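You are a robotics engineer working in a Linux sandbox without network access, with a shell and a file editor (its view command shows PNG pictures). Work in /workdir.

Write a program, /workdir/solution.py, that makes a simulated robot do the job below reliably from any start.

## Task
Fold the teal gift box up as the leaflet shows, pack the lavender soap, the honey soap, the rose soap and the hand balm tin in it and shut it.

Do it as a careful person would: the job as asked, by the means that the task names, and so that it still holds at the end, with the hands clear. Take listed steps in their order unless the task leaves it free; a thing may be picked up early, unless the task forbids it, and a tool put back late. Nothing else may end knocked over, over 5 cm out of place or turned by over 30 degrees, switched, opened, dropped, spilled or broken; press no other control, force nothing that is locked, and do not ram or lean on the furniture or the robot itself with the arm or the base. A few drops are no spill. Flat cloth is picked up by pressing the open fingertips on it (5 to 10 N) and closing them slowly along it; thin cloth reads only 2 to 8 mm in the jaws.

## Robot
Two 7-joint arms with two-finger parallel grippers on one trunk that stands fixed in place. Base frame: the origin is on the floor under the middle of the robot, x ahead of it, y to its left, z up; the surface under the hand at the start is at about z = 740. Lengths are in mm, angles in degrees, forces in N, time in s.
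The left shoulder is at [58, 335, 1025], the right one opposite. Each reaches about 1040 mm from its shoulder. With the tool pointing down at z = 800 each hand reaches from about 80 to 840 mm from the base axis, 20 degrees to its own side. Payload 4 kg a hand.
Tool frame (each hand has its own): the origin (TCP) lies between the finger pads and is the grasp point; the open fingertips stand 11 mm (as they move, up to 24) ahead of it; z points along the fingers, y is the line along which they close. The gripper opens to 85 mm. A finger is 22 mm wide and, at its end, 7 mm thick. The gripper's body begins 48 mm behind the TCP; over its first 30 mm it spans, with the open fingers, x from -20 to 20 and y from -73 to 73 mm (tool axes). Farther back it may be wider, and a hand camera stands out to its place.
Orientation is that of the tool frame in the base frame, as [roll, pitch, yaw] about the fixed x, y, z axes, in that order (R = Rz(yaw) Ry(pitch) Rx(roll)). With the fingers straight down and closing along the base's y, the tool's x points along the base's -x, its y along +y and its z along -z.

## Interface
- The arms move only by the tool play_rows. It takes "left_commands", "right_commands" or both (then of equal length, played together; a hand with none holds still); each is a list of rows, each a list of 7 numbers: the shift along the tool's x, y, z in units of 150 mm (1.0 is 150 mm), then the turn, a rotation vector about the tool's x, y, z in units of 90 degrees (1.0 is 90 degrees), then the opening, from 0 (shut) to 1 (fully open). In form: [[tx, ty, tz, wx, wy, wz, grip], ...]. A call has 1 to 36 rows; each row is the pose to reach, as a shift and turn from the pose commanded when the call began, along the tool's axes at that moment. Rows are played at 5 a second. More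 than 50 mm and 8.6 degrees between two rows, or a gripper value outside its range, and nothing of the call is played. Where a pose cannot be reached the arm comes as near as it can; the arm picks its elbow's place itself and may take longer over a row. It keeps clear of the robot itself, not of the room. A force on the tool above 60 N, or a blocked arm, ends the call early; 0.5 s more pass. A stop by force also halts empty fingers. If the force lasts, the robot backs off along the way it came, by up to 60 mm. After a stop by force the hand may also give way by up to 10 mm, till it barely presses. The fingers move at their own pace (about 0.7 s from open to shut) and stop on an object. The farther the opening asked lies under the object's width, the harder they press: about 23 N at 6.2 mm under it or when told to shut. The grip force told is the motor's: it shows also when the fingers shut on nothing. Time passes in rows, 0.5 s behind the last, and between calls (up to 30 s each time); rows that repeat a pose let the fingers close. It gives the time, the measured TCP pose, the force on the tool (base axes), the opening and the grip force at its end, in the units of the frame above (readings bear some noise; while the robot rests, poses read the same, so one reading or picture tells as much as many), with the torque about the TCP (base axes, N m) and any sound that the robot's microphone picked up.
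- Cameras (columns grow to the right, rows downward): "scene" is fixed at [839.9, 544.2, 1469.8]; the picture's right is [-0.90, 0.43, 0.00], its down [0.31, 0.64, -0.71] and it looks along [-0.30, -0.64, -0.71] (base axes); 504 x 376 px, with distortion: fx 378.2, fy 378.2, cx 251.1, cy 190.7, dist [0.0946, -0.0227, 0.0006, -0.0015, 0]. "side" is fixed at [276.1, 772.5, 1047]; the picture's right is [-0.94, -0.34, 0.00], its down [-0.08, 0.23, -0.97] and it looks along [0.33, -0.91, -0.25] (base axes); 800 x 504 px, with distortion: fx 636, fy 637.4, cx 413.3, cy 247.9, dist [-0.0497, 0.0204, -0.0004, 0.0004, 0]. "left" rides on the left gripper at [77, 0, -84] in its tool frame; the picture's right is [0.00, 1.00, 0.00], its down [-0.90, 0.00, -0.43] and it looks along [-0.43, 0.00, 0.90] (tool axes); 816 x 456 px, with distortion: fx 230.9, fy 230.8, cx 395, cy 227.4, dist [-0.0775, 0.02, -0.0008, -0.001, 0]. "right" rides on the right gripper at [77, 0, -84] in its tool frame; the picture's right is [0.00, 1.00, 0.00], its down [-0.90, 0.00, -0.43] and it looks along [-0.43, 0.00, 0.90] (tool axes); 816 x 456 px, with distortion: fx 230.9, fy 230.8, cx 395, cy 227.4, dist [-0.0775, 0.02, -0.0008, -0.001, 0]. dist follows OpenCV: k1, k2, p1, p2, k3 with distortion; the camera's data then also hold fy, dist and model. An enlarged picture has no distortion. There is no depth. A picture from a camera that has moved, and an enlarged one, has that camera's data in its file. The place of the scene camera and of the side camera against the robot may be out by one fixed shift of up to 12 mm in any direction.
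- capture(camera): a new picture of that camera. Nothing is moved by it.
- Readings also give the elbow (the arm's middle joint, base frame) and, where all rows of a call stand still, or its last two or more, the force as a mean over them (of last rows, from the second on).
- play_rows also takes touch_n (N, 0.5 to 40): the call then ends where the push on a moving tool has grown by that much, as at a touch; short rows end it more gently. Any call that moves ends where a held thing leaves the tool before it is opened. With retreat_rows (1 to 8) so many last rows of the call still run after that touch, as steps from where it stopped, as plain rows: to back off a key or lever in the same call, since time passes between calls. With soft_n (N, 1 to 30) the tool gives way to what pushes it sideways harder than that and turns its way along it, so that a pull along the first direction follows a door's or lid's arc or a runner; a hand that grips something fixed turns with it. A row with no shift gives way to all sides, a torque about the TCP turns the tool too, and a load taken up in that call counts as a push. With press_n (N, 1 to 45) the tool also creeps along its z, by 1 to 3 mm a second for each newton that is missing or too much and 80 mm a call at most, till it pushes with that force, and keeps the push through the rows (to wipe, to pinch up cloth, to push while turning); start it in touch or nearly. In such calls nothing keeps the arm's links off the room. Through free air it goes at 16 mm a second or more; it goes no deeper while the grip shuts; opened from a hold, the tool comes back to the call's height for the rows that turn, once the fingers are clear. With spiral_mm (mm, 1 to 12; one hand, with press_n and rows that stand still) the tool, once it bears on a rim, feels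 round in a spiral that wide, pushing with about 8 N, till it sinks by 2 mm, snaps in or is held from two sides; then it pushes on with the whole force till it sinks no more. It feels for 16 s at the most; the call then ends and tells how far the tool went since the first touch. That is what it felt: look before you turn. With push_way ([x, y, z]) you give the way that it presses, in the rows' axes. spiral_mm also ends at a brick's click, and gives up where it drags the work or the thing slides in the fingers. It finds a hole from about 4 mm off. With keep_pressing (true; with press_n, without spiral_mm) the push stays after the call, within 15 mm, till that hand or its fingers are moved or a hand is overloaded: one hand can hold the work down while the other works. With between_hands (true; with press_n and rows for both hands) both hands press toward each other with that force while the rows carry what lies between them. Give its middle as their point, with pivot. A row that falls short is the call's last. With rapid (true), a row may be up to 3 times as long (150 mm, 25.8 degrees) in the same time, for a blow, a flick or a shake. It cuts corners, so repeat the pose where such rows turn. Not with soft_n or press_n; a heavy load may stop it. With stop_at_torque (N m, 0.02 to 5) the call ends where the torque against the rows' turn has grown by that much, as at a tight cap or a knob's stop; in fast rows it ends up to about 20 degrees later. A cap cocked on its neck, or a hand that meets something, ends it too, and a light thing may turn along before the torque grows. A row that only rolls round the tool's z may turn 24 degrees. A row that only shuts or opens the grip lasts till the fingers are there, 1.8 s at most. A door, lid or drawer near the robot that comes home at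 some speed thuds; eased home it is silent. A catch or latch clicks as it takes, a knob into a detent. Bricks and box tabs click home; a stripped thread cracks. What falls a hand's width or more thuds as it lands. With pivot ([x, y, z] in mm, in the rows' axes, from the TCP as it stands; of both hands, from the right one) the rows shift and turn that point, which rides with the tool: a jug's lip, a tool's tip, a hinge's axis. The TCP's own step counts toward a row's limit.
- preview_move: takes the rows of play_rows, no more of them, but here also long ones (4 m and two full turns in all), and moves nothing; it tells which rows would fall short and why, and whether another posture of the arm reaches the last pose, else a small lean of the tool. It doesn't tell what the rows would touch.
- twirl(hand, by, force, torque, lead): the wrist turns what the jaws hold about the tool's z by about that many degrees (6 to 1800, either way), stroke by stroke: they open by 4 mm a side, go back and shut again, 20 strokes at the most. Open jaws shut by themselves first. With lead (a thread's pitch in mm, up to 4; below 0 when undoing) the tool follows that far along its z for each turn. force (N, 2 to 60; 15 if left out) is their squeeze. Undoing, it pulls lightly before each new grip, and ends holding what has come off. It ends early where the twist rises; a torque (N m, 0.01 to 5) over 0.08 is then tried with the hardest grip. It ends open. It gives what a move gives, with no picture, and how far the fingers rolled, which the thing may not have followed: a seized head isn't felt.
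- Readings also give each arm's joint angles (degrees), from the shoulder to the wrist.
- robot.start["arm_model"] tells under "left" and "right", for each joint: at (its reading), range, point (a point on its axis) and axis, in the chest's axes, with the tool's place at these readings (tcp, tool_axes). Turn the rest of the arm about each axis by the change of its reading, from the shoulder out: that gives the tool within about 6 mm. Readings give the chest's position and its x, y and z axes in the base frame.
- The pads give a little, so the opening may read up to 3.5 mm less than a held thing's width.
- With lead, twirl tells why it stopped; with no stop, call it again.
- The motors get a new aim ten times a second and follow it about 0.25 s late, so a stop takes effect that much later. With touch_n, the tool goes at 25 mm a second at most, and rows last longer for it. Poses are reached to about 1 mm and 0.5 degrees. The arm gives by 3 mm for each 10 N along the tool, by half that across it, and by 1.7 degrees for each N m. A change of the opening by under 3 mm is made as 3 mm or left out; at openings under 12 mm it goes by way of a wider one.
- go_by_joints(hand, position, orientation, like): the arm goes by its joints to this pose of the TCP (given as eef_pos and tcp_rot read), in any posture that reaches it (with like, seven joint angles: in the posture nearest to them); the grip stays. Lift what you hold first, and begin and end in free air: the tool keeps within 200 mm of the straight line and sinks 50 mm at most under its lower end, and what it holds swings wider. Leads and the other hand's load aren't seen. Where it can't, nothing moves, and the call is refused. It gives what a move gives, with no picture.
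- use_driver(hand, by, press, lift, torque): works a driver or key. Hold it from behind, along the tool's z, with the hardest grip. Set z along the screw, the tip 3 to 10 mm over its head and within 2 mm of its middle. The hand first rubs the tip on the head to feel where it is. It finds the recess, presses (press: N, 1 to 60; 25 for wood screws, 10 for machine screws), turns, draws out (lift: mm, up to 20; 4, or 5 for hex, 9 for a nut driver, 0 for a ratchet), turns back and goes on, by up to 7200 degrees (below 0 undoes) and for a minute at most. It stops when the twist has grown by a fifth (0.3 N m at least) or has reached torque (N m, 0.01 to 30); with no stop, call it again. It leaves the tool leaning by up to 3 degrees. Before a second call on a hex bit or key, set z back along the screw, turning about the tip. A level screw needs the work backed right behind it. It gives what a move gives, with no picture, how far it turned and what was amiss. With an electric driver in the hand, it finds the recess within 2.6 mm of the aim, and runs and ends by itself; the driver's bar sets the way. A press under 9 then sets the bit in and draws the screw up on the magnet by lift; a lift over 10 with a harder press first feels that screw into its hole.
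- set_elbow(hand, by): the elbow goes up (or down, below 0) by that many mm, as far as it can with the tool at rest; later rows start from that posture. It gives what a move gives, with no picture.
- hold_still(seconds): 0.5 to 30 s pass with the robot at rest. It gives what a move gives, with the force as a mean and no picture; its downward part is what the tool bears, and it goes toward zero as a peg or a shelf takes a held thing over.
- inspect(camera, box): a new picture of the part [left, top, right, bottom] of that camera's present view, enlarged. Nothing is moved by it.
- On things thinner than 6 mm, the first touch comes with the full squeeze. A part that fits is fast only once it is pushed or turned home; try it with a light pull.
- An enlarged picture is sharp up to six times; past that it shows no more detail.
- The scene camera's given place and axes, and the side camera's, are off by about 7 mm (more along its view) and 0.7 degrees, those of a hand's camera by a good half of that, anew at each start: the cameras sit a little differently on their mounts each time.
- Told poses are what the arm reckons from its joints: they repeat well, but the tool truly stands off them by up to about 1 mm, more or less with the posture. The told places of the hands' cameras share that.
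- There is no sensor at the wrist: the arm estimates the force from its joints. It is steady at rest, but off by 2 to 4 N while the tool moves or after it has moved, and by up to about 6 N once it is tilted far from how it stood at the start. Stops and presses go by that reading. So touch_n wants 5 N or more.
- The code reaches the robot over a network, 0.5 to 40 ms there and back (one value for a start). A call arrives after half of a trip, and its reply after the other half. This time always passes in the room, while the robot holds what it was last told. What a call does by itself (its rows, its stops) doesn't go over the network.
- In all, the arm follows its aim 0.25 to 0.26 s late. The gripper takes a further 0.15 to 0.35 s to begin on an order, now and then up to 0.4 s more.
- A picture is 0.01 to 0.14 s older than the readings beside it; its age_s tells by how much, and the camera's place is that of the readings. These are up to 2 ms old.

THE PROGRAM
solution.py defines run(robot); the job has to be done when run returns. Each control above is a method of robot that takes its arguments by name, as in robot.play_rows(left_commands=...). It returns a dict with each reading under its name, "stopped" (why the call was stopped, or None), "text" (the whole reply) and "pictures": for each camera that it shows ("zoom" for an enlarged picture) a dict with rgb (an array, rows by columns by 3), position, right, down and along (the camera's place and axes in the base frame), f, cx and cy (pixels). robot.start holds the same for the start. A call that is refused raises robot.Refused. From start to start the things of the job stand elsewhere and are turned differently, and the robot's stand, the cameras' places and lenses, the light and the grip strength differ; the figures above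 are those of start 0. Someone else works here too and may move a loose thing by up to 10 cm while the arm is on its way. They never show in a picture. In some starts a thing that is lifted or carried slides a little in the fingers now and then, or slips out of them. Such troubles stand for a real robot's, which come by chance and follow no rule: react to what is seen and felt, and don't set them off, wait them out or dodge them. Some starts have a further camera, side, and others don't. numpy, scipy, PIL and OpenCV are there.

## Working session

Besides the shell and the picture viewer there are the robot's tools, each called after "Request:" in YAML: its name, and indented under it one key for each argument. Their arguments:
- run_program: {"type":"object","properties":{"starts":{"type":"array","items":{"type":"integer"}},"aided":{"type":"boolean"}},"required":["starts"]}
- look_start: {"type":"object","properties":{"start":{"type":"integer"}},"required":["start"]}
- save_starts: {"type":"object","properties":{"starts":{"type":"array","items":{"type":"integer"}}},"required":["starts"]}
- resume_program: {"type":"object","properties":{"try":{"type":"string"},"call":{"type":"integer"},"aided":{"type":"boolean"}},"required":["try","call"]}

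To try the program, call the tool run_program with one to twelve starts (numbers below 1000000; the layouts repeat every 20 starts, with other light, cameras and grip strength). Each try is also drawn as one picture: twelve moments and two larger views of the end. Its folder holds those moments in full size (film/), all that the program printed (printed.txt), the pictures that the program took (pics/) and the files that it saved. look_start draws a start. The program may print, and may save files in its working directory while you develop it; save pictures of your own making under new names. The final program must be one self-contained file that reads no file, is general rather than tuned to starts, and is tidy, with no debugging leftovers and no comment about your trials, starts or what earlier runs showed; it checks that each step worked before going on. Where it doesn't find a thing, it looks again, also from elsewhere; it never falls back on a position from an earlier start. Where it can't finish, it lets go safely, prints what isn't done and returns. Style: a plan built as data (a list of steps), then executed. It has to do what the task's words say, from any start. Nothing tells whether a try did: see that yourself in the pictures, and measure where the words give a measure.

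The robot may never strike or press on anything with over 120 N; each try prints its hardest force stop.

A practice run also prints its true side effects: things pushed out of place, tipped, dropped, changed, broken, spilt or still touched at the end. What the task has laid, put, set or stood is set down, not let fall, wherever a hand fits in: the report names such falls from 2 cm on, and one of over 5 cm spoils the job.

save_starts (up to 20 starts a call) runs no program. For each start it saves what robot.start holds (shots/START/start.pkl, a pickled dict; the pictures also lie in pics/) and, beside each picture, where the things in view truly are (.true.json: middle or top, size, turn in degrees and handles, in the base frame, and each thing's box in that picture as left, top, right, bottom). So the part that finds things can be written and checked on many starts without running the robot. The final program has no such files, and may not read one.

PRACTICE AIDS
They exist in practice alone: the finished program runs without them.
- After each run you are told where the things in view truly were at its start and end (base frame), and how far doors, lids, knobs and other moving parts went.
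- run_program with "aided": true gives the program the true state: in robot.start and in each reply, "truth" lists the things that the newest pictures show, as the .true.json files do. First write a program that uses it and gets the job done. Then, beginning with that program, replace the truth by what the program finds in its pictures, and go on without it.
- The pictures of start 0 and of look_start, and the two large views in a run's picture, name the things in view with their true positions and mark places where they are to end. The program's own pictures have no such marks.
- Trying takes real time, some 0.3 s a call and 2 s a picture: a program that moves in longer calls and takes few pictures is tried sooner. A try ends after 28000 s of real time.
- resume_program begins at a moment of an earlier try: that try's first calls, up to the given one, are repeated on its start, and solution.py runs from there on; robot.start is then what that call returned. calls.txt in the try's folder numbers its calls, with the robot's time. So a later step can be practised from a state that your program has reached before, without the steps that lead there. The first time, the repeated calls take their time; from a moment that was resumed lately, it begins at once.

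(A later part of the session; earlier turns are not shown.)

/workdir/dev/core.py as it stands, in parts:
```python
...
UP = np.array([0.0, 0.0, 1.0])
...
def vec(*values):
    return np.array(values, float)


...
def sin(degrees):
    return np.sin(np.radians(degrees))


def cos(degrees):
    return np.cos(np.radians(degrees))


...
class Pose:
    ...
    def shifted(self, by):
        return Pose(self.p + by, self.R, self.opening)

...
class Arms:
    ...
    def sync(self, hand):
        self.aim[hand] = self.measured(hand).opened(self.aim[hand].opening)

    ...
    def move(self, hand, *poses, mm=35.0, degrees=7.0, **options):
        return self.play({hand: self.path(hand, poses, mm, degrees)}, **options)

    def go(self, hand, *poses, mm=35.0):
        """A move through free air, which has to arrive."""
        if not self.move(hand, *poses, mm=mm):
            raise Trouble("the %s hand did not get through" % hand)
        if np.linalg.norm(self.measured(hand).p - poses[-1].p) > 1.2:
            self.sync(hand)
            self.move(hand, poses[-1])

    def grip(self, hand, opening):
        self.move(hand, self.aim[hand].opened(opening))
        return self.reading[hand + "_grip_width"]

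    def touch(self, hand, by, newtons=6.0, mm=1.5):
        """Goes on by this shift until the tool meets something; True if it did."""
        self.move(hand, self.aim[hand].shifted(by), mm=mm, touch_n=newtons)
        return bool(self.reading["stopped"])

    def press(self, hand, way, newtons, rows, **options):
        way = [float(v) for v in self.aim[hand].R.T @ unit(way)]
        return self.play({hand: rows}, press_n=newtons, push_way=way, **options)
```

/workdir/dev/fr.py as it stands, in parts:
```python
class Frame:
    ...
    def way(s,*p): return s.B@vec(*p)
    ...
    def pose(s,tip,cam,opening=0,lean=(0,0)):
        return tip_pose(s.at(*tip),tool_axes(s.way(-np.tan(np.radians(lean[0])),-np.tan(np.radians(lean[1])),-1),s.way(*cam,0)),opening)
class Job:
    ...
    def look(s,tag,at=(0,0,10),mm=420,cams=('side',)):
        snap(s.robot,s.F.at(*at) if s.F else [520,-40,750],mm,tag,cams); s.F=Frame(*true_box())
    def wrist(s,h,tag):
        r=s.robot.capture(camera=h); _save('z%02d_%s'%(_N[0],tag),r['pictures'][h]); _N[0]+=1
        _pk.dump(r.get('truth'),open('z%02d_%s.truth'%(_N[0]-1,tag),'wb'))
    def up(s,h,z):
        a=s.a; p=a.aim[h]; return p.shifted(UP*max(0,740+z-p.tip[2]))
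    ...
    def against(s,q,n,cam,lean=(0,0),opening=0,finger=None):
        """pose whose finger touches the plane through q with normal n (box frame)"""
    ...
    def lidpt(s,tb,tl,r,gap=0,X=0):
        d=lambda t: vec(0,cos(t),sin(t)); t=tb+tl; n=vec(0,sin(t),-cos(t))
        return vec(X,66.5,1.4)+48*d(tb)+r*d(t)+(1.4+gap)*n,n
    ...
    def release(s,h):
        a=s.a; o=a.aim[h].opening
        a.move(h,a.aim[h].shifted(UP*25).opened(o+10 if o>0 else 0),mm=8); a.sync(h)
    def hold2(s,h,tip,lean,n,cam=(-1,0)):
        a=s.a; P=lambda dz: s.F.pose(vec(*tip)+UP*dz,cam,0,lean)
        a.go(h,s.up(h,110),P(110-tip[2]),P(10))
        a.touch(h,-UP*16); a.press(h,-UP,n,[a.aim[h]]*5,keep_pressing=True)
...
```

```bash
cd /workdir && cat dev/fr.py && cat dev/t2.py && cat dev/m.py && cat dev/p.sh
```

```text
class Frame:
    def __init__(s,c,yaw):
        s.c=np.array(c,float); s.B=turn(UP,yaw); s.yaw=yaw
    def at(s,*p): return s.c+s.B@vec(*p)
    def way(s,*p): return s.B@vec(*p)
    def loc(s,p): return s.B.T@(p-s.c)
    def pose(s,tip,cam,opening=0,lean=(0,0)):
        return tip_pose(s.at(*tip),tool_axes(s.way(-np.tan(np.radians(lean[0])),-np.tan(np.radians(lean[1])),-1),s.way(*cam,0)),opening)
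class Job:
    def __init__(s,robot):
        s.robot=robot; s.a=Arms(robot); _truth(robot.start); s.F=None
    def look(s,tag,at=(0,0,10),mm=420,cams=('side',)):
        snap(s.robot,s.F.at(*at) if s.F else [520,-40,750],mm,tag,cams); s.F=Frame(*true_box())
    def wrist(s,h,tag):
        r=s.robot.capture(camera=h); _save('z%02d_%s'%(_N[0],tag),r['pictures'][h]); _N[0]+=1
        _pk.dump(r.get('truth'),open('z%02d_%s.truth'%(_N[0]-1,tag),'wb'))
    def up(s,h,z):
        a=s.a; p=a.aim[h]; return p.shifted(UP*max(0,740+z-p.tip[2]))
    def hold(s,h,xy,lean,n=35,opening=50):
        a,F=s.a,s.F; sg=np.sign(lean)
        P=lambda z: F.pose((*xy,z),(0,-sg),opening,(0,lean))
        a.go(h,s.up(h,110),P(110),P(14))
        a.touch(h,-UP*20)
        a.press(h,-UP,n,[a.aim[h]]*6,keep_pressing=True)
    def flip(s,h,hinge,out,L,over,tag,n=12,dwell=3):
        a,F=s.a,s.F
        hinge=vec(*hinge,0); out=vec(*out,0)
        P=lambda r,z: s.F.pose(hinge+out*(r+11)+UP*z,out[:2])
        a.go(h,s.up(h,90),P(L+7,90),P(L+7,7))
        a.touch(h,-UP*9,5,1)
        way=F.way(*-out)
        st=a.aim[h]
        arc=lambda t: way*L*(1-cos(t))+UP*L*sin(t)
        a.press(h,way,n,[st]*7+[st.shifted(arc(t)) for t in np.arange(3,45.1,3)])
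        s.look(tag+'_lift',hinge)
        st=a.aim[h]
        a.move(h,*[st.shifted(arc(t)-arc(45)) for t in (50,55)],mm=6)
        hh=L*sin(55)
        def Q(t,r): return P(r*cos(t)+1.4*sin(t),1.4+r*sin(t)-1.4*cos(t))
        a.move(h,P(1.4,hh),*[Q(t,np.interp(t,[90,125],[hh,0.75*L])) for t in np.linspace(95,over,int((over-95)/6)+2)],mm=6)
        s.robot.hold_still(seconds=dwell)
        s.look(tag+'_over',hinge)
        a.move(h,a.aim[h].shifted(UP*12),P(-5,L+12),P(15,L+25),mm=10)
        s.look(tag+'_free',hinge)
    def against(s,q,n,cam,lean=(0,0),opening=0,finger=None):
        """pose whose finger touches the plane through q with normal n (box frame)"""
        R=s.F.pose((0,0,0),cam,opening,lean).R; M=s.F.B.T@R
        if finger is None:
            V=np.array([(x,y*w,-z) for x in(-11,11) for y in(-1,1) for w,z in((7,0),(13.5,7))]); c=vec(0,0,0)
        else:
            sg=np.sign(M[:,1]@finger)
            V=np.array([(x,sg*w,-z) for x in(-11,11) for w,z in((-3.5,0),(3.5,0),(10,7))]); c=vec(0,sg*(opening/2+3.5),0)
        d=(-(V@M.T)@n).max()
        return s.F.pose(q+n*d-M@c,cam,opening,lean)
    def ear(s,h,sx,sy,over,tag,dwell=3,r=42,z=9,lean=14,cam=None):
        a=s.a
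        def P(t,z=z,gap=0,r=r):
            d=vec(-sx*sin(t),sy*cos(t),0); n=vec(sx*cos(t),sy*sin(t),0)
            return s.against(vec(101.5*sx,63*sy,z)+d*r+n*(1.4+gap),n,cam or (sx,0),lean*n[:2])
        a.go(h,s.up(h,75),P(-25,75,8),P(-25,z,8))
        a.move(h,*[P(t) for t in np.linspace(-20,45,8)],mm=12)
        s.look(tag+'_45',(101*sx,63*sy,20))
        a.move(h,*[P(t) for t in np.linspace(55,over,10)],mm=12)
        s.robot.hold_still(seconds=dwell)
        s.look(tag+'_over',(101*sx,63*sy,20))
        a.move(h,*[P(t) for t in np.linspace(over,65,7)[1:]],P(65,75),mm=15)
        s.look(tag+'_free',(101*sx,63*sy,20))
    @staticmethod
    def chain(t1,t2,r):
        d=lambda t: vec(0,-cos(t),sin(t)); t=t1+2*t2
        n=vec(0,-sin(t),-cos(t))
        return vec(0,-66.5,1.4)+48*d(t1)+7*d(t1+t2)+r*d(t)+1.4*n,n
    def front(s,h,n=12):
        a,F=s.a,s.F; C=(0,-110,30)
        P=lambda y,z: s.F.pose((0,y-11,z),(0,-1))
        a.go(h,s.up(h,90),P(-174,90),P(-174,7))
        a.touch(h,-UP*9,5,1)
        st=a.aim[h]; e0=s.chain(0,0,45)[0]
        arc=lambda t: F.B@(s.chain(0,t/2,45)[0]-e0)
        a.press(h,F.way(0,1,0),n,[st]*7+[st.shifted(arc(t)) for t in np.arange(3,45.1,3)])
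        s.look('front_lift',C)
        st=a.aim[h]
        a.move(h,*[st.shifted(arc(t)-arc(45)) for t in (50,55)],mm=6)
        Q=lambda t1,t2,r: P(*s.chain(t1,t2,r)[0][1:])
        a.move(h,Q(0,45,31),mm=6)
        s.look('front_90',C)
        a.move(h,*[Q(t,45,31) for t in np.arange(6,48.1,6)],mm=8)
        s.look('front_45',C)
        a.move(h,*[Q(t,45,31) for t in np.arange(54,90.1,6)],mm=8)
        s.robot.hold_still(seconds=3)
        s.look('front_up',C)
        a.move(h,*[Q(t,t2,31) for t,t2 in zip(np.linspace(85,45,6),np.linspace(42,18,6))],P(-130,90),mm=12)
        s.look('front_free',C)
    def tuck(s,h,X=0):
        a=s.a; C=(0,-70,30)
        d=lambda t: vec(0,-cos(t),sin(t))
        def Q(t1,t2,t3,r,gap=0):
            t=t1+t2+t3; n=vec(0,-sin(t),-cos(t))
            q=vec(X,-66.5,1.4)+48*d(t1)+7*d(t1+t2)+r*d(t)+(1.4+gap)*n
            return s.against(q,n,(-1,0),(0,0),60,vec(0,1,0))
        p0=Q(45,30,4,28,10)
        a.go(h,s.up(h,110),p0.shifted(UP*40),p0)
        a.move(h,*[Q(t,35,4,28) for t in np.arange(50,90.1,5)],mm=8)
        s.look('tuck_up',C)
        a.move(h,*[Q(90,t,4,28) for t in np.arange(42,86.1,7.3)],mm=8)
        s.look('tuck_flat',C)
        def T(phi):
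            r=np.interp(phi,[0,45,90],[26,28,38]); gap=np.interp(phi,[0,10,30],[26,22,0])
            yi=-59.5+r*cos(phi)+1.4*sin(phi); z=49.4-r*sin(phi)+1.4*cos(phi); yo=-68-gap
            return s.F.pose((X,(yi+yo)/2,z),(-1,0),yi-yo)
        for lo,hi in ((0,30),(30,55),(55,75),(75,90)):
            a.move(h,*[T(p) for p in np.arange(lo+5,hi+.1,5) for k in (0,1)],mm=8)
            s.look('tuck_%d'%hi,C); s.wrist('left','w')
        a.grip(h,0)
        s.look('tuck_shut',C)
        a.grip(h,40)
        s.look('tuck_open',C); s.wrist('left','w')
    def lidpt(s,tb,tl,r,gap=0,X=0):
        d=lambda t: vec(0,cos(t),sin(t)); t=tb+tl; n=vec(0,sin(t),-cos(t))
        return vec(X,66.5,1.4)+48*d(tb)+r*d(t)+(1.4+gap)*n,n
    def backwall(s,h):
        a=s.a; C=(0,130,70); d=lambda t: vec(0,cos(t),sin(t))
        def G(tb,o,back=0):
            tl=np.interp(tb,[0,15],[0,10]); t=np.interp(tb,[0,55],[92,122])
            q=vec(0,66.5,1.4)+48*d(tb)+123*d(tb+tl)+(16+back)*d(t)
            return s.F.pose(q,(-1,0),o,(0,90-t))
        a.go(h,s.up(h,90),G(0,36,60),G(0,36))
        a.grip(h,0)
        s.look('pinch',C)
        a.move(h,*[G(t,0) for t in np.arange(2.5,50.1,2.5)],mm=10)
        s.robot.hold_still(seconds=2)
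        s.look('lifted',C)
        a.move(h,*[G(t,0) for t in np.arange(45,27,-3)],mm=12)
        a.grip(h,40)
        a.move(h,G(27,40,45))
        s.look('let',C)
        def R(t):
            q=vec(0,66.5,1.4)+150*d(t)
            lam=np.interp(t,[40,90],[50,20])
            return s.against(q+1.4*vec(0,sin(t),-cos(t)),vec(0,sin(t),-cos(t)),(0,-1),(0,lam))
        p=R(12)
        a.go(h,s.F.pose((0,300,130),(0,-1),0,(0,50)),p.shifted(s.F.way(0,60,0)),p)
        s.look('under',C)
        a.move(h,*[R(t) for t in np.arange(15,60.1,3)],mm=10)
        s.look('ramp60',C)
        a.move(h,*[R(t) for t in np.arange(63,99.1,3)],mm=10)
        s.robot.hold_still(seconds=3)
        s.look('ramp99',C)
        a.move(h,*[R(t) for t in np.arange(93,40,-6)],mm=20)
        s.look('backfree',C)
    def release(s,h):
        a=s.a; o=a.aim[h].opening
        a.move(h,a.aim[h].shifted(UP*25).opened(o+10 if o>0 else 0),mm=8); a.sync(h)
    def hold2(s,h,tip,lean,n,cam=(-1,0)):
        a=s.a; P=lambda dz: s.F.pose(vec(*tip)+UP*dz,cam,0,lean)
        a.go(h,s.up(h,110),P(110-tip[2]),P(10))
        a.touch(h,-UP*16); a.press(h,-UP,n,[a.aim[h]]*5,keep_pressing=True)
    def shut(s,h,g):
        a=s.a; C=(0,0,60)
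        def R(tb,tl,gap=0,r=90):
            q,n=s.lidpt(tb,tl,r,gap)
            return s.against(q,n,(0,-1),(0,np.interp(tb+tl,[50,90,150],[50,25,10])))
        p=R(40,0,15)
        a.go(h,p)
        a.move(h,*[R(t,8) for t in np.arange(40,88.1,4)],mm=12)
        a.move(h,*[R(88,t) for t in np.arange(12,45.1,4)],mm=12)
        s.look('shut45',C)
        s.release(g); a.go(g,s.up(g,80),s.F.pose((0,-200,120),(-1,0)))
        s.look('away',C)
        for lo,hi in((45,65),(65,75),(75,85),(85,93)):
            a.move(h,*[R(88,t) for t in np.arange(lo+2,hi+.1,2)],mm=12)
            s.look('shut%d'%hi,C)
        a.press(h,-UP,10,[a.aim[h]]*8)
        s.look('pressed',C)
        s.robot.hold_still(seconds=5)
        a.move(h,a.aim[h].shifted(UP*15),mm=2)
        s.look('let',C)
        a.move(h,a.aim[h].shifted(UP*100),mm=10)
        s.robot.hold_still(seconds=5)
        s.look('free',C)
def run(robot):
    J=Job(robot); a=J.a; a.aim['right'].opening=50; a.aim['left'].opening=0
    J.look('s')
    a.go('left',J.up('left',100),J.F.pose((0,280,120),(-1,0),0))
    J.release('right'); J.hold2('right',(0,0,3),(0,-15),22)
    J.look('hold')
    J.backwall('left')
    J.release('right'); J.hold2('right',(0,-61,51),(0,-15),22)
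    J.look('hold')
    J.shut('left','right')
import sys,glob,os,cv2,numpy as np
# usage: m.py cols pattern... (latest run) ; env RUN overrides
run=os.environ.get('RUN')
run=sorted(glob.glob('/workdir/runs/'+(run or '')+'*'))[-1]
cols=int(sys.argv[1]); fs=[]
for p in sys.argv[2:]: fs+=sorted(glob.glob(f'{run}/{p}.png'))
w=int(os.environ.get('W',min(800,1800//cols))); h=w*5//8
ims=[]
for f in fs:
    im=cv2.imread(f); s=min(w/im.shape[1],h/im.shape[0]); im=cv2.resize(im,None,fx=s,fy=s,interpolation=cv2.INTER_AREA)
    im=(255*(im/255.)**float(os.environ.get('G',0.8))).astype('u1')
    o=np.zeros((h,w,3),'u1'); o[:im.shape[0],:im.shape[1]]=im[:h,:w]
    cv2.putText(o,os.path.basename(f)[:-4],(4,18),0,.6,(0,0,255),2); ims.append(o)
while len(ims)%cols: ims.append(ims[0]*0)
cv2.imwrite('/workdir/v.png',np.vstack([np.hstack(ims[i:i+cols]) for i in range(0,len(ims),cols)]))
print(run,len(fs))
#!/bin/bash
# print latest run, dropping named hinges: p.sh 'regex' [head lines]
r=$(ls -d /workdir/runs/${RUN}* | tail -1)
cut -c1-330 $r/printed.txt | sed -E "s/'($1)': -?[0-9.]*,? ?//g" | head -${2:-200}
```

```bash
cd /workdir && cat runs/024*/calls.txt | head -80 && ls runs/024*/ && ls start0/pics && cat shots/0/pics/000_scene.true.json | head -80
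```

```text
1 1.8 s play_rows
2 5.9 s play_rows
3 8.1 s play_rows
4 11.8 s play_rows
5 12.7 s play_rows
6 12.7 s inspect
7 15.3 s play_rows
8 16.0 s play_rows
9 17.7 s play_rows
10 19.4 s play_rows
11 19.4 s inspect
12 19.4 s capture
13 26.1 s play_rows
14 26.8 s play_rows
15 29.1 s play_rows
16 34.0 s play_rows
17 34.0 s inspect
18 35.0 s play_rows
19 38.9 s play_rows
20 42.4 s hold_still
21 42.4 s inspect
22 44.9 s play_rows
23 44.9 s inspect
24 51.6 s play_rows
25 52.3 s play_rows
26 54.6 s play_rows
27 59.5 s play_rows
28 59.5 s inspect
29 60.4 s play_rows
30 64.3 s play_rows
31 67.8 s hold_still
32 67.8 s inspect
33 70.4 s play_rows
34 70.4 s capture
35 70.4 s inspect
36 72.9 s play_rows
37 76.0 s play_rows
38 76.0 s inspect
39 78.5 s play_rows
40 82.0 s hold_still
41 82.0 s inspect
42 84.7 s play_rows
43 84.8 s inspect
44 91.9 s play_rows
45 92.6 s play_rows
46 94.9 s play_rows
47 94.9 s inspect
48 97.4 s play_rows
49 101.0 s hold_still
50 101.0 s inspect
51 103.8 s play_rows
52 103.8 s inspect
53 103.9 s capture
54 108.2 s play_rows
55 108.9 s play_rows
56 111.5 s play_rows
57 116.4 s play_rows
58 116.4 s inspect
59 117.3 s play_rows
60 119.1 s play_rows
61 119.1 s inspect
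62 121.2 s play_rows
63 121.2 s inspect
64 123.2 s play_rows
65 126.7 s hold_still
66 126.7 s inspect
67 130.0 s play_rows
68 130.0 s capture
69 130.0 s inspect
70 137.8 s play_rows
71 139.6 s play_rows
72 142.3 s play_rows
73 142.3 s inspect
74 144.3 s play_rows
75 144.3 s inspect
76 147.3 s play_rows
77 147.3 s inspect
78 147.4 s capture
79 150.6 s play_rows
80 150.6 s inspect
calls.txt
film
film.png
pics
printed.txt
solution.py
z00_s.png
z01_hold.png
z02_pinch.png
z03_lifted.png
z04_let.png
z05_under.png
z06_ramp60.png
z07_ramp99.png
z08_backfree.png
z09_hold.png
z10_shut45.png
z11_away.png
z12_shut65.png
z13_shut75.png
z14_shut85.png
z15_shut93.png
z16_pressed.png
z17_let.png
z18_free.png
000_left.json
000_left.png
000_right.json
000_right.png
000_scene.json
000_scene.png
000_side.json
000_side.png
{"time_s": 0.0, "things": [{"name": "teal gift box", "centre": [562.0, -71.0, 741.0], "size": [203.0, 133.0, 3.0], "yaw": 8.0, "tilt": 0, "foot_top_z": [740.0, 743.0], "box": [200, 178, 293, 242]}, {"name": "lavender soap", "centre": [534.0, 323.0, 750.0], "size": [66.0, 42.0, 20.0], "yaw": 78.0, "tilt": 0, "foot_top_z": [740.0, 760.0], "box": [331, 315, 366, 356]}, {"name": "teal gift box inside", "top": [561.0, -69.0, 743.0], "size": [176.0, 96.0], "yaw": 8.0}, {"name": "honey soap", "centre": [711.0, 193.0, 750.0], "size": [66.0, 42.0, 20.0], "yaw": 38.0, "tilt": 0, "foot_top_z": [740.0, 760.0], "box": [220, 296, 253, 335]}, {"name": "rose soap", "centre": [530.0, -406.0, 750.0], "size": [66.0, 42.0, 20.0], "yaw": -140.0, "tilt": 0, "foot_top_z": [740.0, 760.0], "box": [199, 124, 221, 142]}, {"name": "hand balm tin", "centre": [633.0, -309.0, 749.0], "size": [43.0, 43.0, 19.0], "yaw": 16.0, "tilt": 0, "foot_top_z": [740.0, 759.0], "box": [182, 153, 198, 167]}, {"name":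 "teal gift box lid flap", "centre": [525.0, 184.0, 741.0], "handles": [[524.0, 196.0, 741.0]], "moves": "turns", "axis": [0.99, 0.14, 0.0], "pivot": [528.0, 164.0, 741.0], "now": 0.0, "shut_open": [90.0, 0.0], "box": [272, 253, 346, 305]}, {"name": "teal gift box lid", "centre": [537.0, 104.0, 741.0], "moves": "turns", "axis": [0.99, 0.14, 0.0], "pivot": [546.0, 43.0, 741.0], "now": -0.0, "shut_open": [90.0, 0.0], "box": [239, 218, 338, 295]}, {"name": "teal gift box left lid wing", "centre": [423.0, 90.0, 741.0], "handles": [[407.0, 100.0, 741.0]], "moves": "turns", "axis": [-0.14, 0.99, 0.0], "pivot": [441.0, 90.0, 741.0], "now": 0.0, "shut_open": [90.0, 0.0], "box": [306, 219, 343, 250]}, {"name": "teal gift box right lid wing", "centre": [650.0, 123.0, 741.0], "handles": [[663.0, 136.0, 741.0]], "moves": "turns", "axis": [0.14, -0.99, 0.0], "pivot": [633.0, 117.0, 741.0], "now": 0.0, "shut_open": [90.0, 0.0], "box": [236, 256, 269, 296]}, {"name": "teal gift box back wall", "centre": [549.0, 19.0, 741.0], "moves": "turns", "axis": [0.99, 0.14, 0.0], "pivot": [552.0, -5.0, 741.0], "now": -0.0, "shut_open": [90.0, 0.0], "box": [227, 207, 306, 256]}, {"name": "teal gift box left back ear", "centre": [425.0, 1.0, 741.0], "handles": [[431.0, 23.0, 741.0]], "moves": "turns", "axis": [0.99, 0.14, 0.0], "pivot": [428.0, -26.0, 741.0], "now": 0.0, "shut_open": [90.0, 0.0], "box": [294, 199, 317, 218]}, {"name": "teal gift box left front ear", "centre": [450.0, -180.0, 741.0], "handles": [[463.0, -201.0, 741.0]], "moves": "turns", "axis": [-0.99, -0.14, 0.0], "pivot": [446.0, -151.0, 741.0], "now": -0.0, "shut_open": [90.0, 0.0], "box": [253, 162, 277, 178]}, {"name": "teal gift box right back ear", "centre": [673.0, 36.0, 741.0], "handles": [[666.0, 56.0, 741.0]], "moves": "turns",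 "axis": [0.99, 0.14, 0.0], "pivot": [678.0, 10.0, 741.0], "now": 0.0, "shut_open": [90.0, 0.0], "box": [210, 241, 238, 264]}, {"name": "teal gift box inner wall", "centre": [582.0, -214.0, 741.0], "handles": [[584.0, -230.0, 741.0]], "moves": "turns", "axis": [-0.99, -0.14, 0.0], "pivot": [579.0, -191.0, 741.0], "now": -0.0, "shut_open": [90.0, 0.0], "box": [184, 160, 252, 195]}, {"name": "teal gift box wall top", "centre": [578.0, -188.0, 741.0], "moves": "turns", "axis": [-0.99, -0.14, 0.0], "pivot": [578.0, -184.0, 741.0], "now": -0.0, "shut_open": [90.0, 0.0], "box": [192, 168, 253, 196]}]}
```

View /workdir/start0/pics/000_scene.png

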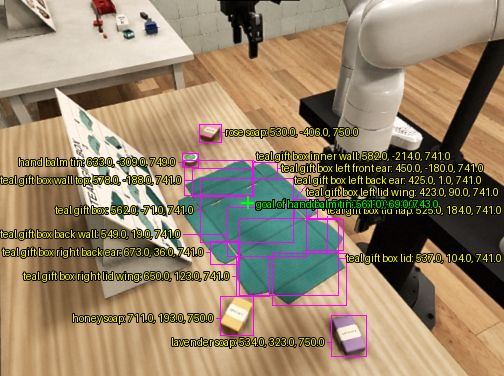

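```bash
cd /workdir && RUN=024 python3 dev/m.py 4 'z0[0-9]*' 'z1[0-1]*' && sed -n 183,240p runs/024*/calls.txt | tr '\n' ';' && RUN=024 dev/p.sh 'xxx' 60
```

```text
/workdir/runs/024_start0 12
183 305.7 s play_rows;184 311.2 s hold_still;185 311.2 s inspect;186 313.5 s play_rows;187 313.5 s capture;188 313.6 s inspect;189 319.7 s play_rows;190 321.6 s play_rows;191 326.4 s play_rows;192 327.1 s play_rows;193 329.6 s play_rows;194 331.2 s play_rows;195 331.2 s inspect;196 332.7 s play_rows;197 334.0 s play_rows;198 334.0 s inspect;199 339.8 s play_rows;200 342.3 s hold_still;201 342.3 s inspect;202 344.2 s play_rows;203 345.3 s play_rows;204 346.4 s play_rows;205 346.4 s inspect;206 352.9 s play_rows;207 352.9 s inspect;208 356.6 s play_rows;209 356.6 s inspect;210 359.7 s play_rows;211 363.2 s hold_still;212 363.2 s inspect;213 365.6 s play_rows;214 365.6 s inspect;215 366.9 s play_rows;216 369.0 s play_rows;217 369.7 s play_rows;218 372.2 s play_rows;219 373.7 s play_rows;220 373.7 s inspect;221 374.4 s play_rows;222 377.9 s play_rows;223 380.2 s play_rows;224 380.2 s inspect;225 381.6 s play_rows;226 383.8 s play_rows;227 385.3 s play_rows;228 385.3 s inspect;229 388.0 s play_rows;230 388.0 s inspect;231 390.0 s play_rows;232 390.0 s inspect;233 391.9 s play_rows;234 391.9 s inspect;235 393.7 s play_rows;236 393.7 s inspect;237 395.8 s play_rows;238 395.8 s inspect;239 401.4 s hold_still;240 403.5 s play_rows;z00_s {'right lid wing': 98.1, 'left back ear': 83.7, 'right back ear': 82.5, 'left lid wing': 94.1, 'lid flap': 100.2, 'left side': 89.2, 'right side': 90.9, 'inner wall': 89.9} [517.0, -40.0, 742.0] 0.0 0
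  t=319.7 L[517.2 239.9 884.5] F[0.2 -0.1 -1.1] w0 r[513.8 84.8 765.3] F[-3.0 -5.2 33.2] w54
  t=321.6 R[509.3 81.7 768.1] F[0.1 -1.9 0.6] w60
  t=326.4 R[516.2 -46.2 775.1] F[-0.8 -0.8 0.0] w0
  t=327.1 R[517.9 -46.1 777.4] F[-0.4 -0.8 0.2] w0
  t=329.6 R[518.8 -46.4 767.4] F[-0.6 -1.8 2.6] w0 |touch
  t=331.2 R[518.7 -46.3 766.4] F[-5.6 -5.9 21.8] w0
z01_hold {'inner wall': 89.9, 'front wall': 89.4, 'wall top': 89.3, 'right front ear': 89.6, 'left front ear': 89.6, 'right side': 90.9, 'right back ear': 82.5, 'left back ear': 83.7, 'left side': 89.2} [516.0, -43.0, 741.0] 0.0 0
  t=332.7 L[515.9 192.6 780.6] F[-1.2 -0.8 0.5] w36 r[518.7 -46.3 766.4] F[-4.3 -6.2 21.7] w0
  t=334.0 L[515.8 193.1 781.1] F[-1.6 -0.9 0.0] w3 r[518.7 -46.2 766.4] F[-4.4 -6.2 21.8] w0
z02_pinch {'lid flap': 92.1, 'inner wall': 89.9, 'front wall': 89.4, 'wall top': 89.3, 'left front ear': 89.6, 'right side': 90.9, 'right back ear': 82.5, 'left back ear': 83.7} [516.0, -43.0, 741.0] 0.0 0
  t=339.8 L[516.5 96.5 919.5] F[1.4 2.5 -1.7] w3 r[518.9 -45.8 766.4] F[-4.0 -5.4 21.5] w0
z03_lifted {'lid flap': 59.2, 'inner wall': 89.9, 'front wall': 89.4, 'wall top': 89.3, 'back wall': 50.4, 'lid': 9.8, 'left front ear': 89.6, 'right side': 89.4, 'right back ear': 86.5, 'left back ear': 86.4} [516.0, -42.0, 741.0] 0.0 0
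  t=344.2 L[515.7 147.0 882.9] F[-1.5 -1.4 -1.0] w3 r[518.7 -45.6 766.3] F[-3.7 -5.4 21.5] w0
  t=345.3 L[515.4 147.0 883.2] F[-1.0 -0.3 0.1] w40 r[518.8 -45.6 766.3] F[-3.8 -5.3 21.4] w0
  t=346.4 L[516.2 141.4 918.2] F[1.1 1.3 0.4] w40 r[518.8 -45.6 766.3] F[-3.6 -5.4 21.5] w0
z04_let {'inner wall': 89.9, 'front wall': 89.4, 'wall top': 89.3, 'right front ear': 89.6, 'back wall': 19.3, 'left front ear': 89.6, 'right side': 89.4, 'right back ear': 82.6, 'left back ear': 83.8, 'left side': 89.2} [516.0, -42.0, 741.0] 0.0 0
  t=352.9 L[516.4 192.0 774.7] F[-0.6 -0.4 -0.7] w0 r[518.9 -45.5 766.3] F[-3.4 -4.7 21.1] w0
z05_under {'lid flap': 80.7, 'inner wall': 89.9, 'front wall': 89.4, 'wall top': 89.3, 'right front ear': 89.6, 'back wall': 19.3, 'left front ear': 89.6, 'right side': 89.4, 'right back ear': 82.6} [516.0, -42.0, 741.0] 0.0 0
  t=356.6 L[517.0 124.9 885.2] F[-1.4 2.2 -1.6] w0 r[518.9 -45.4 766.3] F[-3.4 -5.0 21.3] w0
z06_ramp60 {'lid flap': 81.1, 'inner wall': 89.9, 'front wall': 89.4, 'wall top': 89.3, 'lid': 8.6, 'back wall': 54.2, 'left front ear': 89.6, 'right side': 89.1, 'right back ear': 86.6, 'left back ear': 86.7} [516.0, -42.0, 741.0] 0.0 0
  t=359.7 L[516.3 20.0 914.3] F[0.6 1.0 -1.6] w0 r[518.9 -45.4 766.3] F[-3.4 -4.9 21.2] w0
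z07_ramp99 {'lid flap': 81.3, 'inner wall': 89.9, 'front wall': 89.4, 'wall top': 89.3, 'lid': 12.2, 'back wall': 90.5, 'left front ear': 89.6, 'right back ear': 90.0, 'right side': 89.1, 'left back ear': 90.0} [516.0, -42.0, 741.0] 0.0 0
  t=365.6 L[516.0 156.5 855.4] F[-1.4 -1.7 0.1] w0 r[519.0 -45.4 766.3] F[-3.3 -5.1 21.6] w0
z08_backfree {'lid flap': 81.3, 'inner wall': 89.9, 'front wall': 89.4, 'wall top': 89.3, 'lid': 0.7, 'back wall': 44.6, 'left front ear': 89.6, 'right side': 89.1, 'right back ear': 85.6, 'left back ear': 85.7} [516.0, -42.0, 741.0] 0.0 0
  t=366.9 R[518.1 -46.7 780.4] F[-0.1 -2.1 0.4] w0
  t=369.0 R[515.5 -108.4 823.7] F[-0.3 -1.6 0.7] w0
  t=369.7 R[516.5 -110.1 824.3] F[-0.2 -1.7 0.6] w0
  t=372.2 R[516.6 -109.6 815.1] F[-0.6 -1.6 2.3] w0 |touch
  t=373.7 R[516.6 -108.7 814.4] F[-4.5 -4.4 21.7] w0
z09_hold {'wall top': 89.3, 'lid flap': 81.3, 'front wall': 90.6, 'inner wall': 89.9, 'lid': 0.7, 'left front ear': 90.7, 'right lid wing': 98.0, 'left lid wing': 94.0, 'right side': 89.2, 'left side': 89.2} [515.0, -42.0, 741.0] 0.0 0
  t=374.4 L[515.4 165.7 825.5] F[-0.1 -0.8 -0.1] w0 r[516.6 -108.7 814.4] F[-4.6 -4.6 22.3] w0
  t=377.9 L[515.7 37.2 903.0] F[1.4 2.3 0.7] w0 r[516.6 -108.6 814.4] F[-4.3 -4.3 21.6] w0
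  t=380.2 L[520.0 -8.7 896.0] F[-5.0 26.8 21.1] w0 r[520.0 -115.8 814.0] F[-2.5 -17.5 21.3] w0
z10_shut45 {'wall top': 90.2, 'front wall': 89.3, 'inner wall': 88.9, 'lid flap': 71.5, 'lid': 26.6, 'left front ear': 89.6, 'right lid wing': 98.0, 'left lid wing': 94.0, 'right side': 89.2, 'left side': 89.2} [520.0, -48.0, 741.0] 0.0 0
  t=381.6 l[520.3 -11.9 891.3] F[-2.0 18.3 9.6] w0 R[519.4 -120.5 829.0] F[1.1 -21.1 5.9] w0
  t=383.8 R[517.5 -234.7 888.0] F[-1.2 -1.3 2.5] w0
  t=385.3 R[521.0 -248.1 884.7] F[-0.8 -0.8 0.6] w0
z11_away {'lid': 39.3, 'lid flap': 18.0, 'right lid wing': 98.0, 'left lid wing': 94.0, 'back wall': 86.5, 'wall top': 90.2, 'left back ear': 89.3, 'right back ear': 89.3, 'inner wall': 88.9, 'front wall': 89.4} [517.0, -56.0, 741.0] 0.0 0
  t=388.0 L[518.7 -61.7 858.4] F[0.8 1.6 1.9] w0
z12_shut65 {'lid': 52.2, 'lid flap': 18.3, 'back wall': 90.5, 'right lid wing': 98.0, 'left lid wing': 94.0, 'wall top': 90.2, 'inner wall': 88.9, 'right back ear': 90.0, 'left back ear': 90.0, 'front wall': 89.4} [517.0, -83.0, 741.0] 0.0 0
  t=390.0 L[519.0 -95.7 842.9] F[1.6 0.7 0.6] w0
z13_shut75 {'lid': 65.2, 'lid flap': 18.4, 'back wall': 90.5, 'wall top': 90.2, 'right lid wing': 98.0, 'inner wall': 88.9, 'left lid wing': 94.0, 'front wall': 89.4, 'right back ear': 90.0, 'left back ear': 90.0} [516.0, -110.0, 741.0] 0.0 0
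  t=391.9 L[520.3 -125.3 833.0] F[-2.2 10.1 9.3] w0 r[520.3 -254.6 880.9] F[1.5 -9.9 -6.6] w0
z14_shut85 {'lid': 72.8, 'lid flap': 18.4, 'back wall': 90.5, 'wall top': 90.2, 'inner wall': 88.9, 'right lid wing': 98.0, 'front wall': 89.4, 'left lid wing': 94.0, 'right back ear': 90.0, 'left back ear': 90.0} [518.0, -137.0, 741.0] 0.0 0
  t=393.7 L[524.6 -143.8 826.7] F[-4.4 26.0 15.9] w0 r[521.6 -265.6 877.2] F[4.4 -26.6 -10.6] w0
z15_shut93 {'lid': 78.5, 'lid flap': 18.4, 'back wall': 90.5, 'wall top': 90.2, 'inner wall': 88.9, 'front wall': 89.4, 'right lid wing': 98.0, 'left lid wing': 94.0, 'right back ear': 90.0, 'left back ear': 90.0} [523.0, -156.0, 741.0] 0.0 0
  t=395.8 L[524.4 -142.9 829.8] F[-5.8 27.7 10.9] w0 r[521.7 -265.0 879.1] F[3.6 -26.8 -6.9] w0
z16_pressed {'lid': 75.0, 'lid flap': 18.4, 'back wall': 90.4, 'wall top': 90.2, 'inner wall': 88.9, 'front wall': 89.4, 'right lid wing': 98.0, 'left lid wing': 94.0, 'right back ear': 89.8, 'left back ear': 89.8} [523.0, -156.0, 741.0] 0.0 0
  t=403.5 L[525.1 -141.9 836.5] F[-4.5 28.2 0.2] w0
z17_let {'lid': 70.1, 'lid flap': 18.4, 'back wall': 89.6, 'wall top': 90.2, 'right lid wing': 98.0, 'inner wall': 88.9, 'left lid wing': 94.0, 'front wall': 89.4, 'right back ear': 89.6, 'left back ear': 89.6} [524.0, -158.0, 741.0] 0.0 0
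  t=405.8 L[525.6 -152.8 906.9] F[-1.4 17.8 -4.0] w0 r[523.4 -255.3 890.3] F[-0.7 -17.3 9.3] w0 | left hand out of reach, approached as far as the arm can: row 9 (row 9: the arm would meet the other arm; short by 10.0 mm and 0.0 degrees)
z18_free {'lid flap': 20.0, 'lid': 48.6, 'wall top': 90.2, 'right lid wing': 98.0, 'left lid wing': 94.0, 'inner wall': 88.9, 'front wall': 89.4, 'back wall': 62.2, 'left front ear': 89.6, 'right back ear': 87.4} [525.0, -220.0, 741.0] 0.0 0
```

View /workdir/v.png

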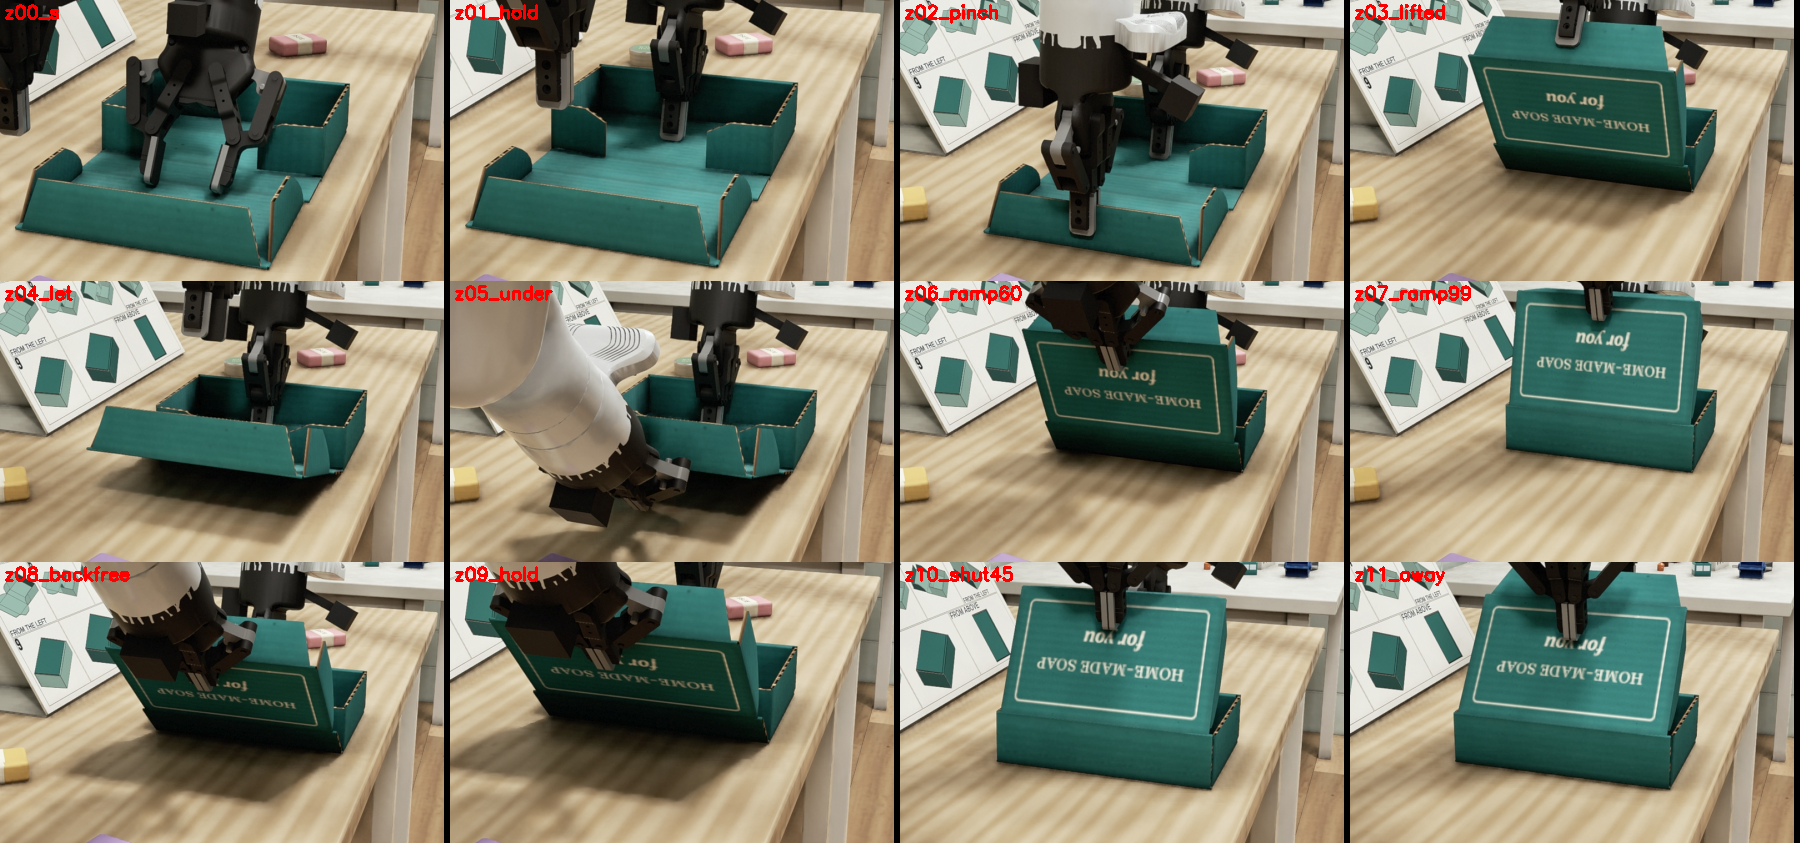

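```bash
cd /workdir && cat > dev/t2.py <<'EOF'
def backwall(s,h):
    a=s.a; C=(0,130,70); d=lambda t: vec(0,cos(t),sin(t))
    def G(tb,o,back=0):
        tl=np.interp(tb,[0,15],[0,9]); t=tb+tl
        q=vec(96,66.5,1.4)+48*d(tb)+76*d(t)+15*d(t+90)+back*d(t+62)
        return s.F.pose(q,(0,-1),o,(0,28-t))
    a.go(h,s.up(h,90),G(0,30,70),G(0,30))
    a.grip(h,0)
    s.look('pinch',C)
    a.move(h,*[G(t,0) for t in np.arange(2.5,42.6,2.5)],mm=10)
    s.robot.hold_still(seconds=2)
    s.look('lifted',C)
    a.move(h,*[G(t,0) for t in np.arange(38,19,-3)],mm=12)
    a.grip(h,30)
    a.move(h,G(20,30,55))
    s.look('let',C)
    def R(t):
        q=vec(0,66.5,1.4)+150*d(t)
        lam=np.interp(t,[40,90],[50,30])
        return s.against(q+1.4*vec(0,sin(t),-cos(t)),vec(0,sin(t),-cos(t)),(0,-1),(0,lam))
    p=R(9)
    a.go(h,s.F.pose((0,300,150),(0,-1),0,(0,50)),p.shifted(s.F.way(0,60,0)),p)
    s.look('under',C)
    a.move(h,*[R(t) for t in np.arange(12,99.1,3)],mm=10)
    s.robot.hold_still(seconds=3)
    s.look('ramp99',C)
    a.move(h,*[R(t) for t in np.arange(93,34,-6)],mm=20)
    s.look('backfree',C)
def shut(s,h,g):
    a=s.a; C=(0,0,60); lam=28
    s.release(g)
    P=lambda dz: s.F.pose((0,-54-11*cos(lam),50.8+14*np.tan(np.radians(lam))-11*sin(lam)+dz),(0,-1),0,(0,-lam))
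    a.go(g,s.up(g,110),P(50),P(8))
    a.touch(g,-UP*14); a.press(g,-UP,20,[a.aim[g]]*5,keep_pressing=True)
    s.look('hold',C); F=s.F
    def R(tb,tl,gap=0,r=90):
        s.F=F
        q,n=s.lidpt(tb,tl,r,gap)
        return s.against(q,n,(0,-1),(0,50))
    a.go(h,R(40,0,15))
    a.move(h,*[R(t,8) for t in np.arange(40,88.1,4)],mm=12)
    a.move(h,*[R(88,t) for t in np.arange(12,56.1,4)],mm=12)
    s.look('shut56',C); s.wrist(g,'w')
    for lo,hi in((56,66),(66,72),(72,80)):
        a.move(h,*[R(88,t) for t in np.arange(lo+2,hi+.1,2)],mm=12)
        s.look('shut%d'%hi,C)
    s.wrist(g,'w')
    a.move(g,a.aim[g].shifted(F.way(0,-6,14)),a.aim[g].shifted(F.way(0,-60,30)),mm=8); a.sync(g)
    s.look('away',C)
    a.move(h,*[R(88,t) for t in np.arange(82,90.1,2)],mm=12)
    s.look('shut90',C)
    for n in (8,16):
        a.press(h,-UP,n,[a.aim[h]]*8)
        s.look('pressed%d'%n,C)
    a.move(h,a.aim[h].shifted(UP*20),mm=2)
    s.look('let',C)
    a.move(h,a.aim[h].shifted(UP*100),mm=10)
    s.robot.hold_still(seconds=5)
    s.look('free',C); s.wrist(g,'w')
def run(robot):
    J=Job(robot); a=J.a; a.aim['right'].opening=50; a.aim['left'].opening=0
    J.look('s')
    a.go('left',J.up('left',100),J.F.pose((0,280,120),(0,-1),0))
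    J.release('right'); J.hold2('right',(0,0,3),(0,-15),22)
    J.look('hold')
    backwall(J,'left')
    shut(J,'left','right')
EOF
cat dev/core.py dev/dbg.py dev/fr.py dev/t2.py > solution.py
```

```text
(no output)
```

Request:
resume_program:
  try: "023_start0"
  call: 186
  aided: true

```text
start 0: the program ran to its end; ended at 405 s after 58 calls; force stops 0; side effects: none; picture: runs/025_start0/film.png
truly, at the start (base frame, mm): teal gift box middle [562.0, -71.0, 741.0], turned 8.0 degrees; lavender soap middle [534.0, 323.0, 750.0], turned 78.0 degrees; teal gift box inside top [561.0, -69.0, 743.0], turned 8.0 degrees; honey soap middle [711.0, 193.0, 750.0], turned 38.0 degrees; rose soap middle [530.0, -406.0, 750.0], turned -140.0 degrees; hand balm tin middle [633.0, -309.0, 749.0], turned 16.0 degrees; teal gift box lid flap middle [525.0, 184.0, 741.0], turned to 0.0 degrees (shut 90.0, open 0.0); teal gift box lid middle [537.0, 104.0, 741.0], turned to -0.0 degrees (shut 90.0, open 0.0); teal gift box left lid wing middle [423.0, 90.0, 741.0], turned to 0.0 degrees (shut 90.0, open 0.0); teal gift box right lid wing middle [650.0, 123.0, 741.0], turned to 0.0 degrees (shut 90.0, open 0.0); teal gift box back wall middle [549.0, 19.0, 741.0], turned to -0.0 degrees (shut 90.0, open 0.0); teal gift box left back ear middle [425.0, 1.0, 741.0], turned to 0.0 degrees (shut 90.0, open 0.0); teal gift box left front ear middle [450.0, -180.0, 741.0], turned to -0.0 degrees (shut 90.0, open 0.0); teal gift box right back ear middle [673.0, 36.0, 741.0], turned to 0.0 degrees (shut 90.0, open 0.0); teal gift box inner wall middle [582.0, -214.0, 741.0], turned to -0.0 degrees (shut 90.0, open 0.0); teal gift box wall top middle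 [578.0, -188.0, 741.0], turned to -0.0 degrees (shut 90.0, open 0.0)
truly, at the end (base frame, mm): teal gift box middle [518.0, -66.0, 741.0], turned 1.0 degrees; lavender soap middle [534.0, 323.0, 750.0], turned 78.0 degrees; teal gift box inside top [518.0, -64.0, 743.0], turned 1.0 degrees; honey soap middle [711.0, 193.0, 750.0], turned 38.0 degrees; rose soap middle [530.0, -406.0, 750.0], turned -140.0 degrees; hand balm tin middle [633.0, -309.0, 749.0], turned 16.0 degrees; teal gift box lid flap middle [517.0, -20.0, 889.0], turned to 100.0 degrees (shut 90.0, open 0.0); teal gift box wall top middle [519.0, -130.0, 790.0], turned to 89.3 degrees (shut 90.0, open 0.0); teal gift box front wall middle [519.0, -133.0, 766.0], turned to 89.4 degrees (shut 90.0, open 0.0); teal gift box inner wall middle [519.0, -126.0, 766.0], turned to 89.9 degrees (shut 90.0, open 0.0); teal gift box lid middle [517.0, 14.0, 838.0], turned to 54.2 degrees (shut 90.0, open 0.0); teal gift box left lid wing middle [421.0, -6.0, 836.0], turned to 93.9 degrees (shut 90.0, open 0.0); teal gift box right lid wing middle [614.0, -2.0, 836.0], turned to 90.7 degrees (shut 90.0, open 0.0); teal gift box left side middle [417.0, -68.0, 766.0], turned to 89.6 degrees (shut 90.0, open 0.0); teal gift box right side middle [620.0, -64.0, 766.0], turned to 89.6 degrees (shut 90.0, open 0.0); teal gift box back wall middle [517.0, 16.0, 760.0], turned to 51.3 degrees (shut 90.0, open 0.0)
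truly, parts that move: teal gift box lid flap turns from 90 (shut) to 0 (open) degrees: 0 at the start, 0 to 108 on the way, 100 at the end; teal gift box lid turns from 90 (shut) to 0 (open) degrees: -0 at the start, -0.2 to 92.9 on the way, 54.2 at the end; teal gift box left lid wing turns from 90 (shut) to 0 (open) degrees: 0 at the start, 0 to 94.1 on the way, 93.9 at the end; teal gift box right lid wing turns from 90 (shut) to 0 (open) degrees: 0 at the start, 0 to 98.1 on the way, 90.7 at the end; teal gift box back wall turns from 90 (shut) to 0 (open) degrees: -0 at the start, -0.1 to 90.6 on the way, 51.3 at the end; teal gift box left back ear turns from 90 (shut) to 0 (open) degrees: 0 at the start, 0 to 90.1 on the way, 89.6 at the end; teal gift box left front ear turns from 90 (shut) to 0 (open) degrees: -0 at the start, -0 to -0 on the way, -0 at the end; teal gift box right back ear turns from 90 (shut) to 0 (open) degrees: 0 at the start, 0 to 90.1 on the way, 89.6 at the end
.7, 'left back ear': 90.0, 'right back ear': 90.0} [517.0, -41.0, 742.0] 1.0 0
  t=384.6 L[515.8 -35.2 842.5] F[-1.0 1.3 3.0] w0 r[519.5 -115.3 813.4] F[-4.9 -4.5 20.1] w0
z12_shut72 {'lid flap': 105.8, 'wall top': 89.3, 'lid': 68.7, 'front wall': 89.4, 'inner wall': 89.9, 'back wall': 90.5, 'left lid wing': 94.0, 'right lid wing': 90.7, 'left back ear': 90.0, 'right back ear': 90.0} [517.0, -41.0, 741.0] 1.0 0
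  t=385.9 L[515.9 -38.8 832.3] F[-1.1 1.4 2.9] w0 r[519.5 -115.3 813.4] F[-5.0 -4.5 20.4] w0
z13_shut80 {'wall top': 89.3, 'lid flap': 108.0, 'lid': 76.8, 'front wall': 89.4, 'inner wall': 89.9, 'back wall': 90.5, 'left lid wing': 94.0, 'right lid wing': 90.7, 'left back ear': 90.0, 'right back ear': 90.0} [517.0, -41.0, 741.0] 1.0 0
  t=388.5 R[518.8 -175.5 833.8] F[-1.1 -1.0 0.9] w0
z15_away {'lid': 77.2, 'lid flap': 100.1, 'wall top': 89.3, 'inner wall': 89.9, 'back wall': 90.5, 'front wall': 89.4, 'left lid wing': 94.0, 'right lid wing': 90.7, 'left back ear': 90.0, 'right back ear': 90.0} [517.0, -41.0, 741.0] 1.0 0
  t=390.1 L[516.3 -42.7 818.0] F[0.6 0.2 1.2] w0
z16_shut90 {'lid': 87.5, 'lid flap': 100.0, 'wall top': 89.3, 'inner wall': 89.9, 'back wall': 90.5, 'front wall': 89.4, 'left lid wing': 94.0, 'right lid wing': 90.7, 'left back ear': 90.0, 'right back ear': 90.0} [517.0, -43.0, 741.0] 1.0 0
  t=392.2 L[516.5 -42.8 810.2] F[-0.9 1.2 8.2] w0
z17_pressed8 {'lid': 92.9, 'wall top': 89.3, 'lid flap': 100.0, 'inner wall': 89.9, 'back wall': 90.5, 'front wall': 89.4, 'left lid wing': 94.0, 'left back ear': 90.0, 'right lid wing': 90.7, 'right back ear': 90.0} [517.0, -43.0, 741.0] 1.0 0
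  t=394.3 L[516.5 -42.8 809.9] F[-2.0 2.9 15.8] w0
z18_pressed16 {'lid': 92.9, 'wall top': 89.3, 'lid flap': 100.3, 'inner wall': 89.9, 'back wall': 90.6, 'front wall': 89.4, 'left lid wing': 94.0, 'left back ear': 90.1, 'right lid wing': 90.7, 'right back ear': 90.1} [517.0, -43.0, 741.0] 1.0 0
  t=396.9 L[516.7 -43.2 822.0] F[0.6 1.0 1.4] w0
z19_let {'lid': 85.3, 'lid flap': 100.0, 'wall top': 89.3, 'inner wall': 89.9, 'back wall': 89.6, 'front wall': 89.4, 'left lid wing': 94.0, 'right lid wing': 90.7, 'left back ear': 89.6, 'right back ear': 89.6} [517.0, -43.0, 741.0] 1.0 0
  t=399.4 L[517.1 -43.5 921.8] F[-0.9 0.8 0.0] w0
z20_free {'lid flap': 100.0, 'wall top': 89.3, 'front wall': 89.4, 'inner wall': 89.9, 'lid': 54.2, 'left lid wing': 93.9, 'right lid wing': 90.7, 'left side': 89.6, 'right side': 89.6, 'back wall': 51.3} [518.0, -66.0, 741.0] 1.0 0
```

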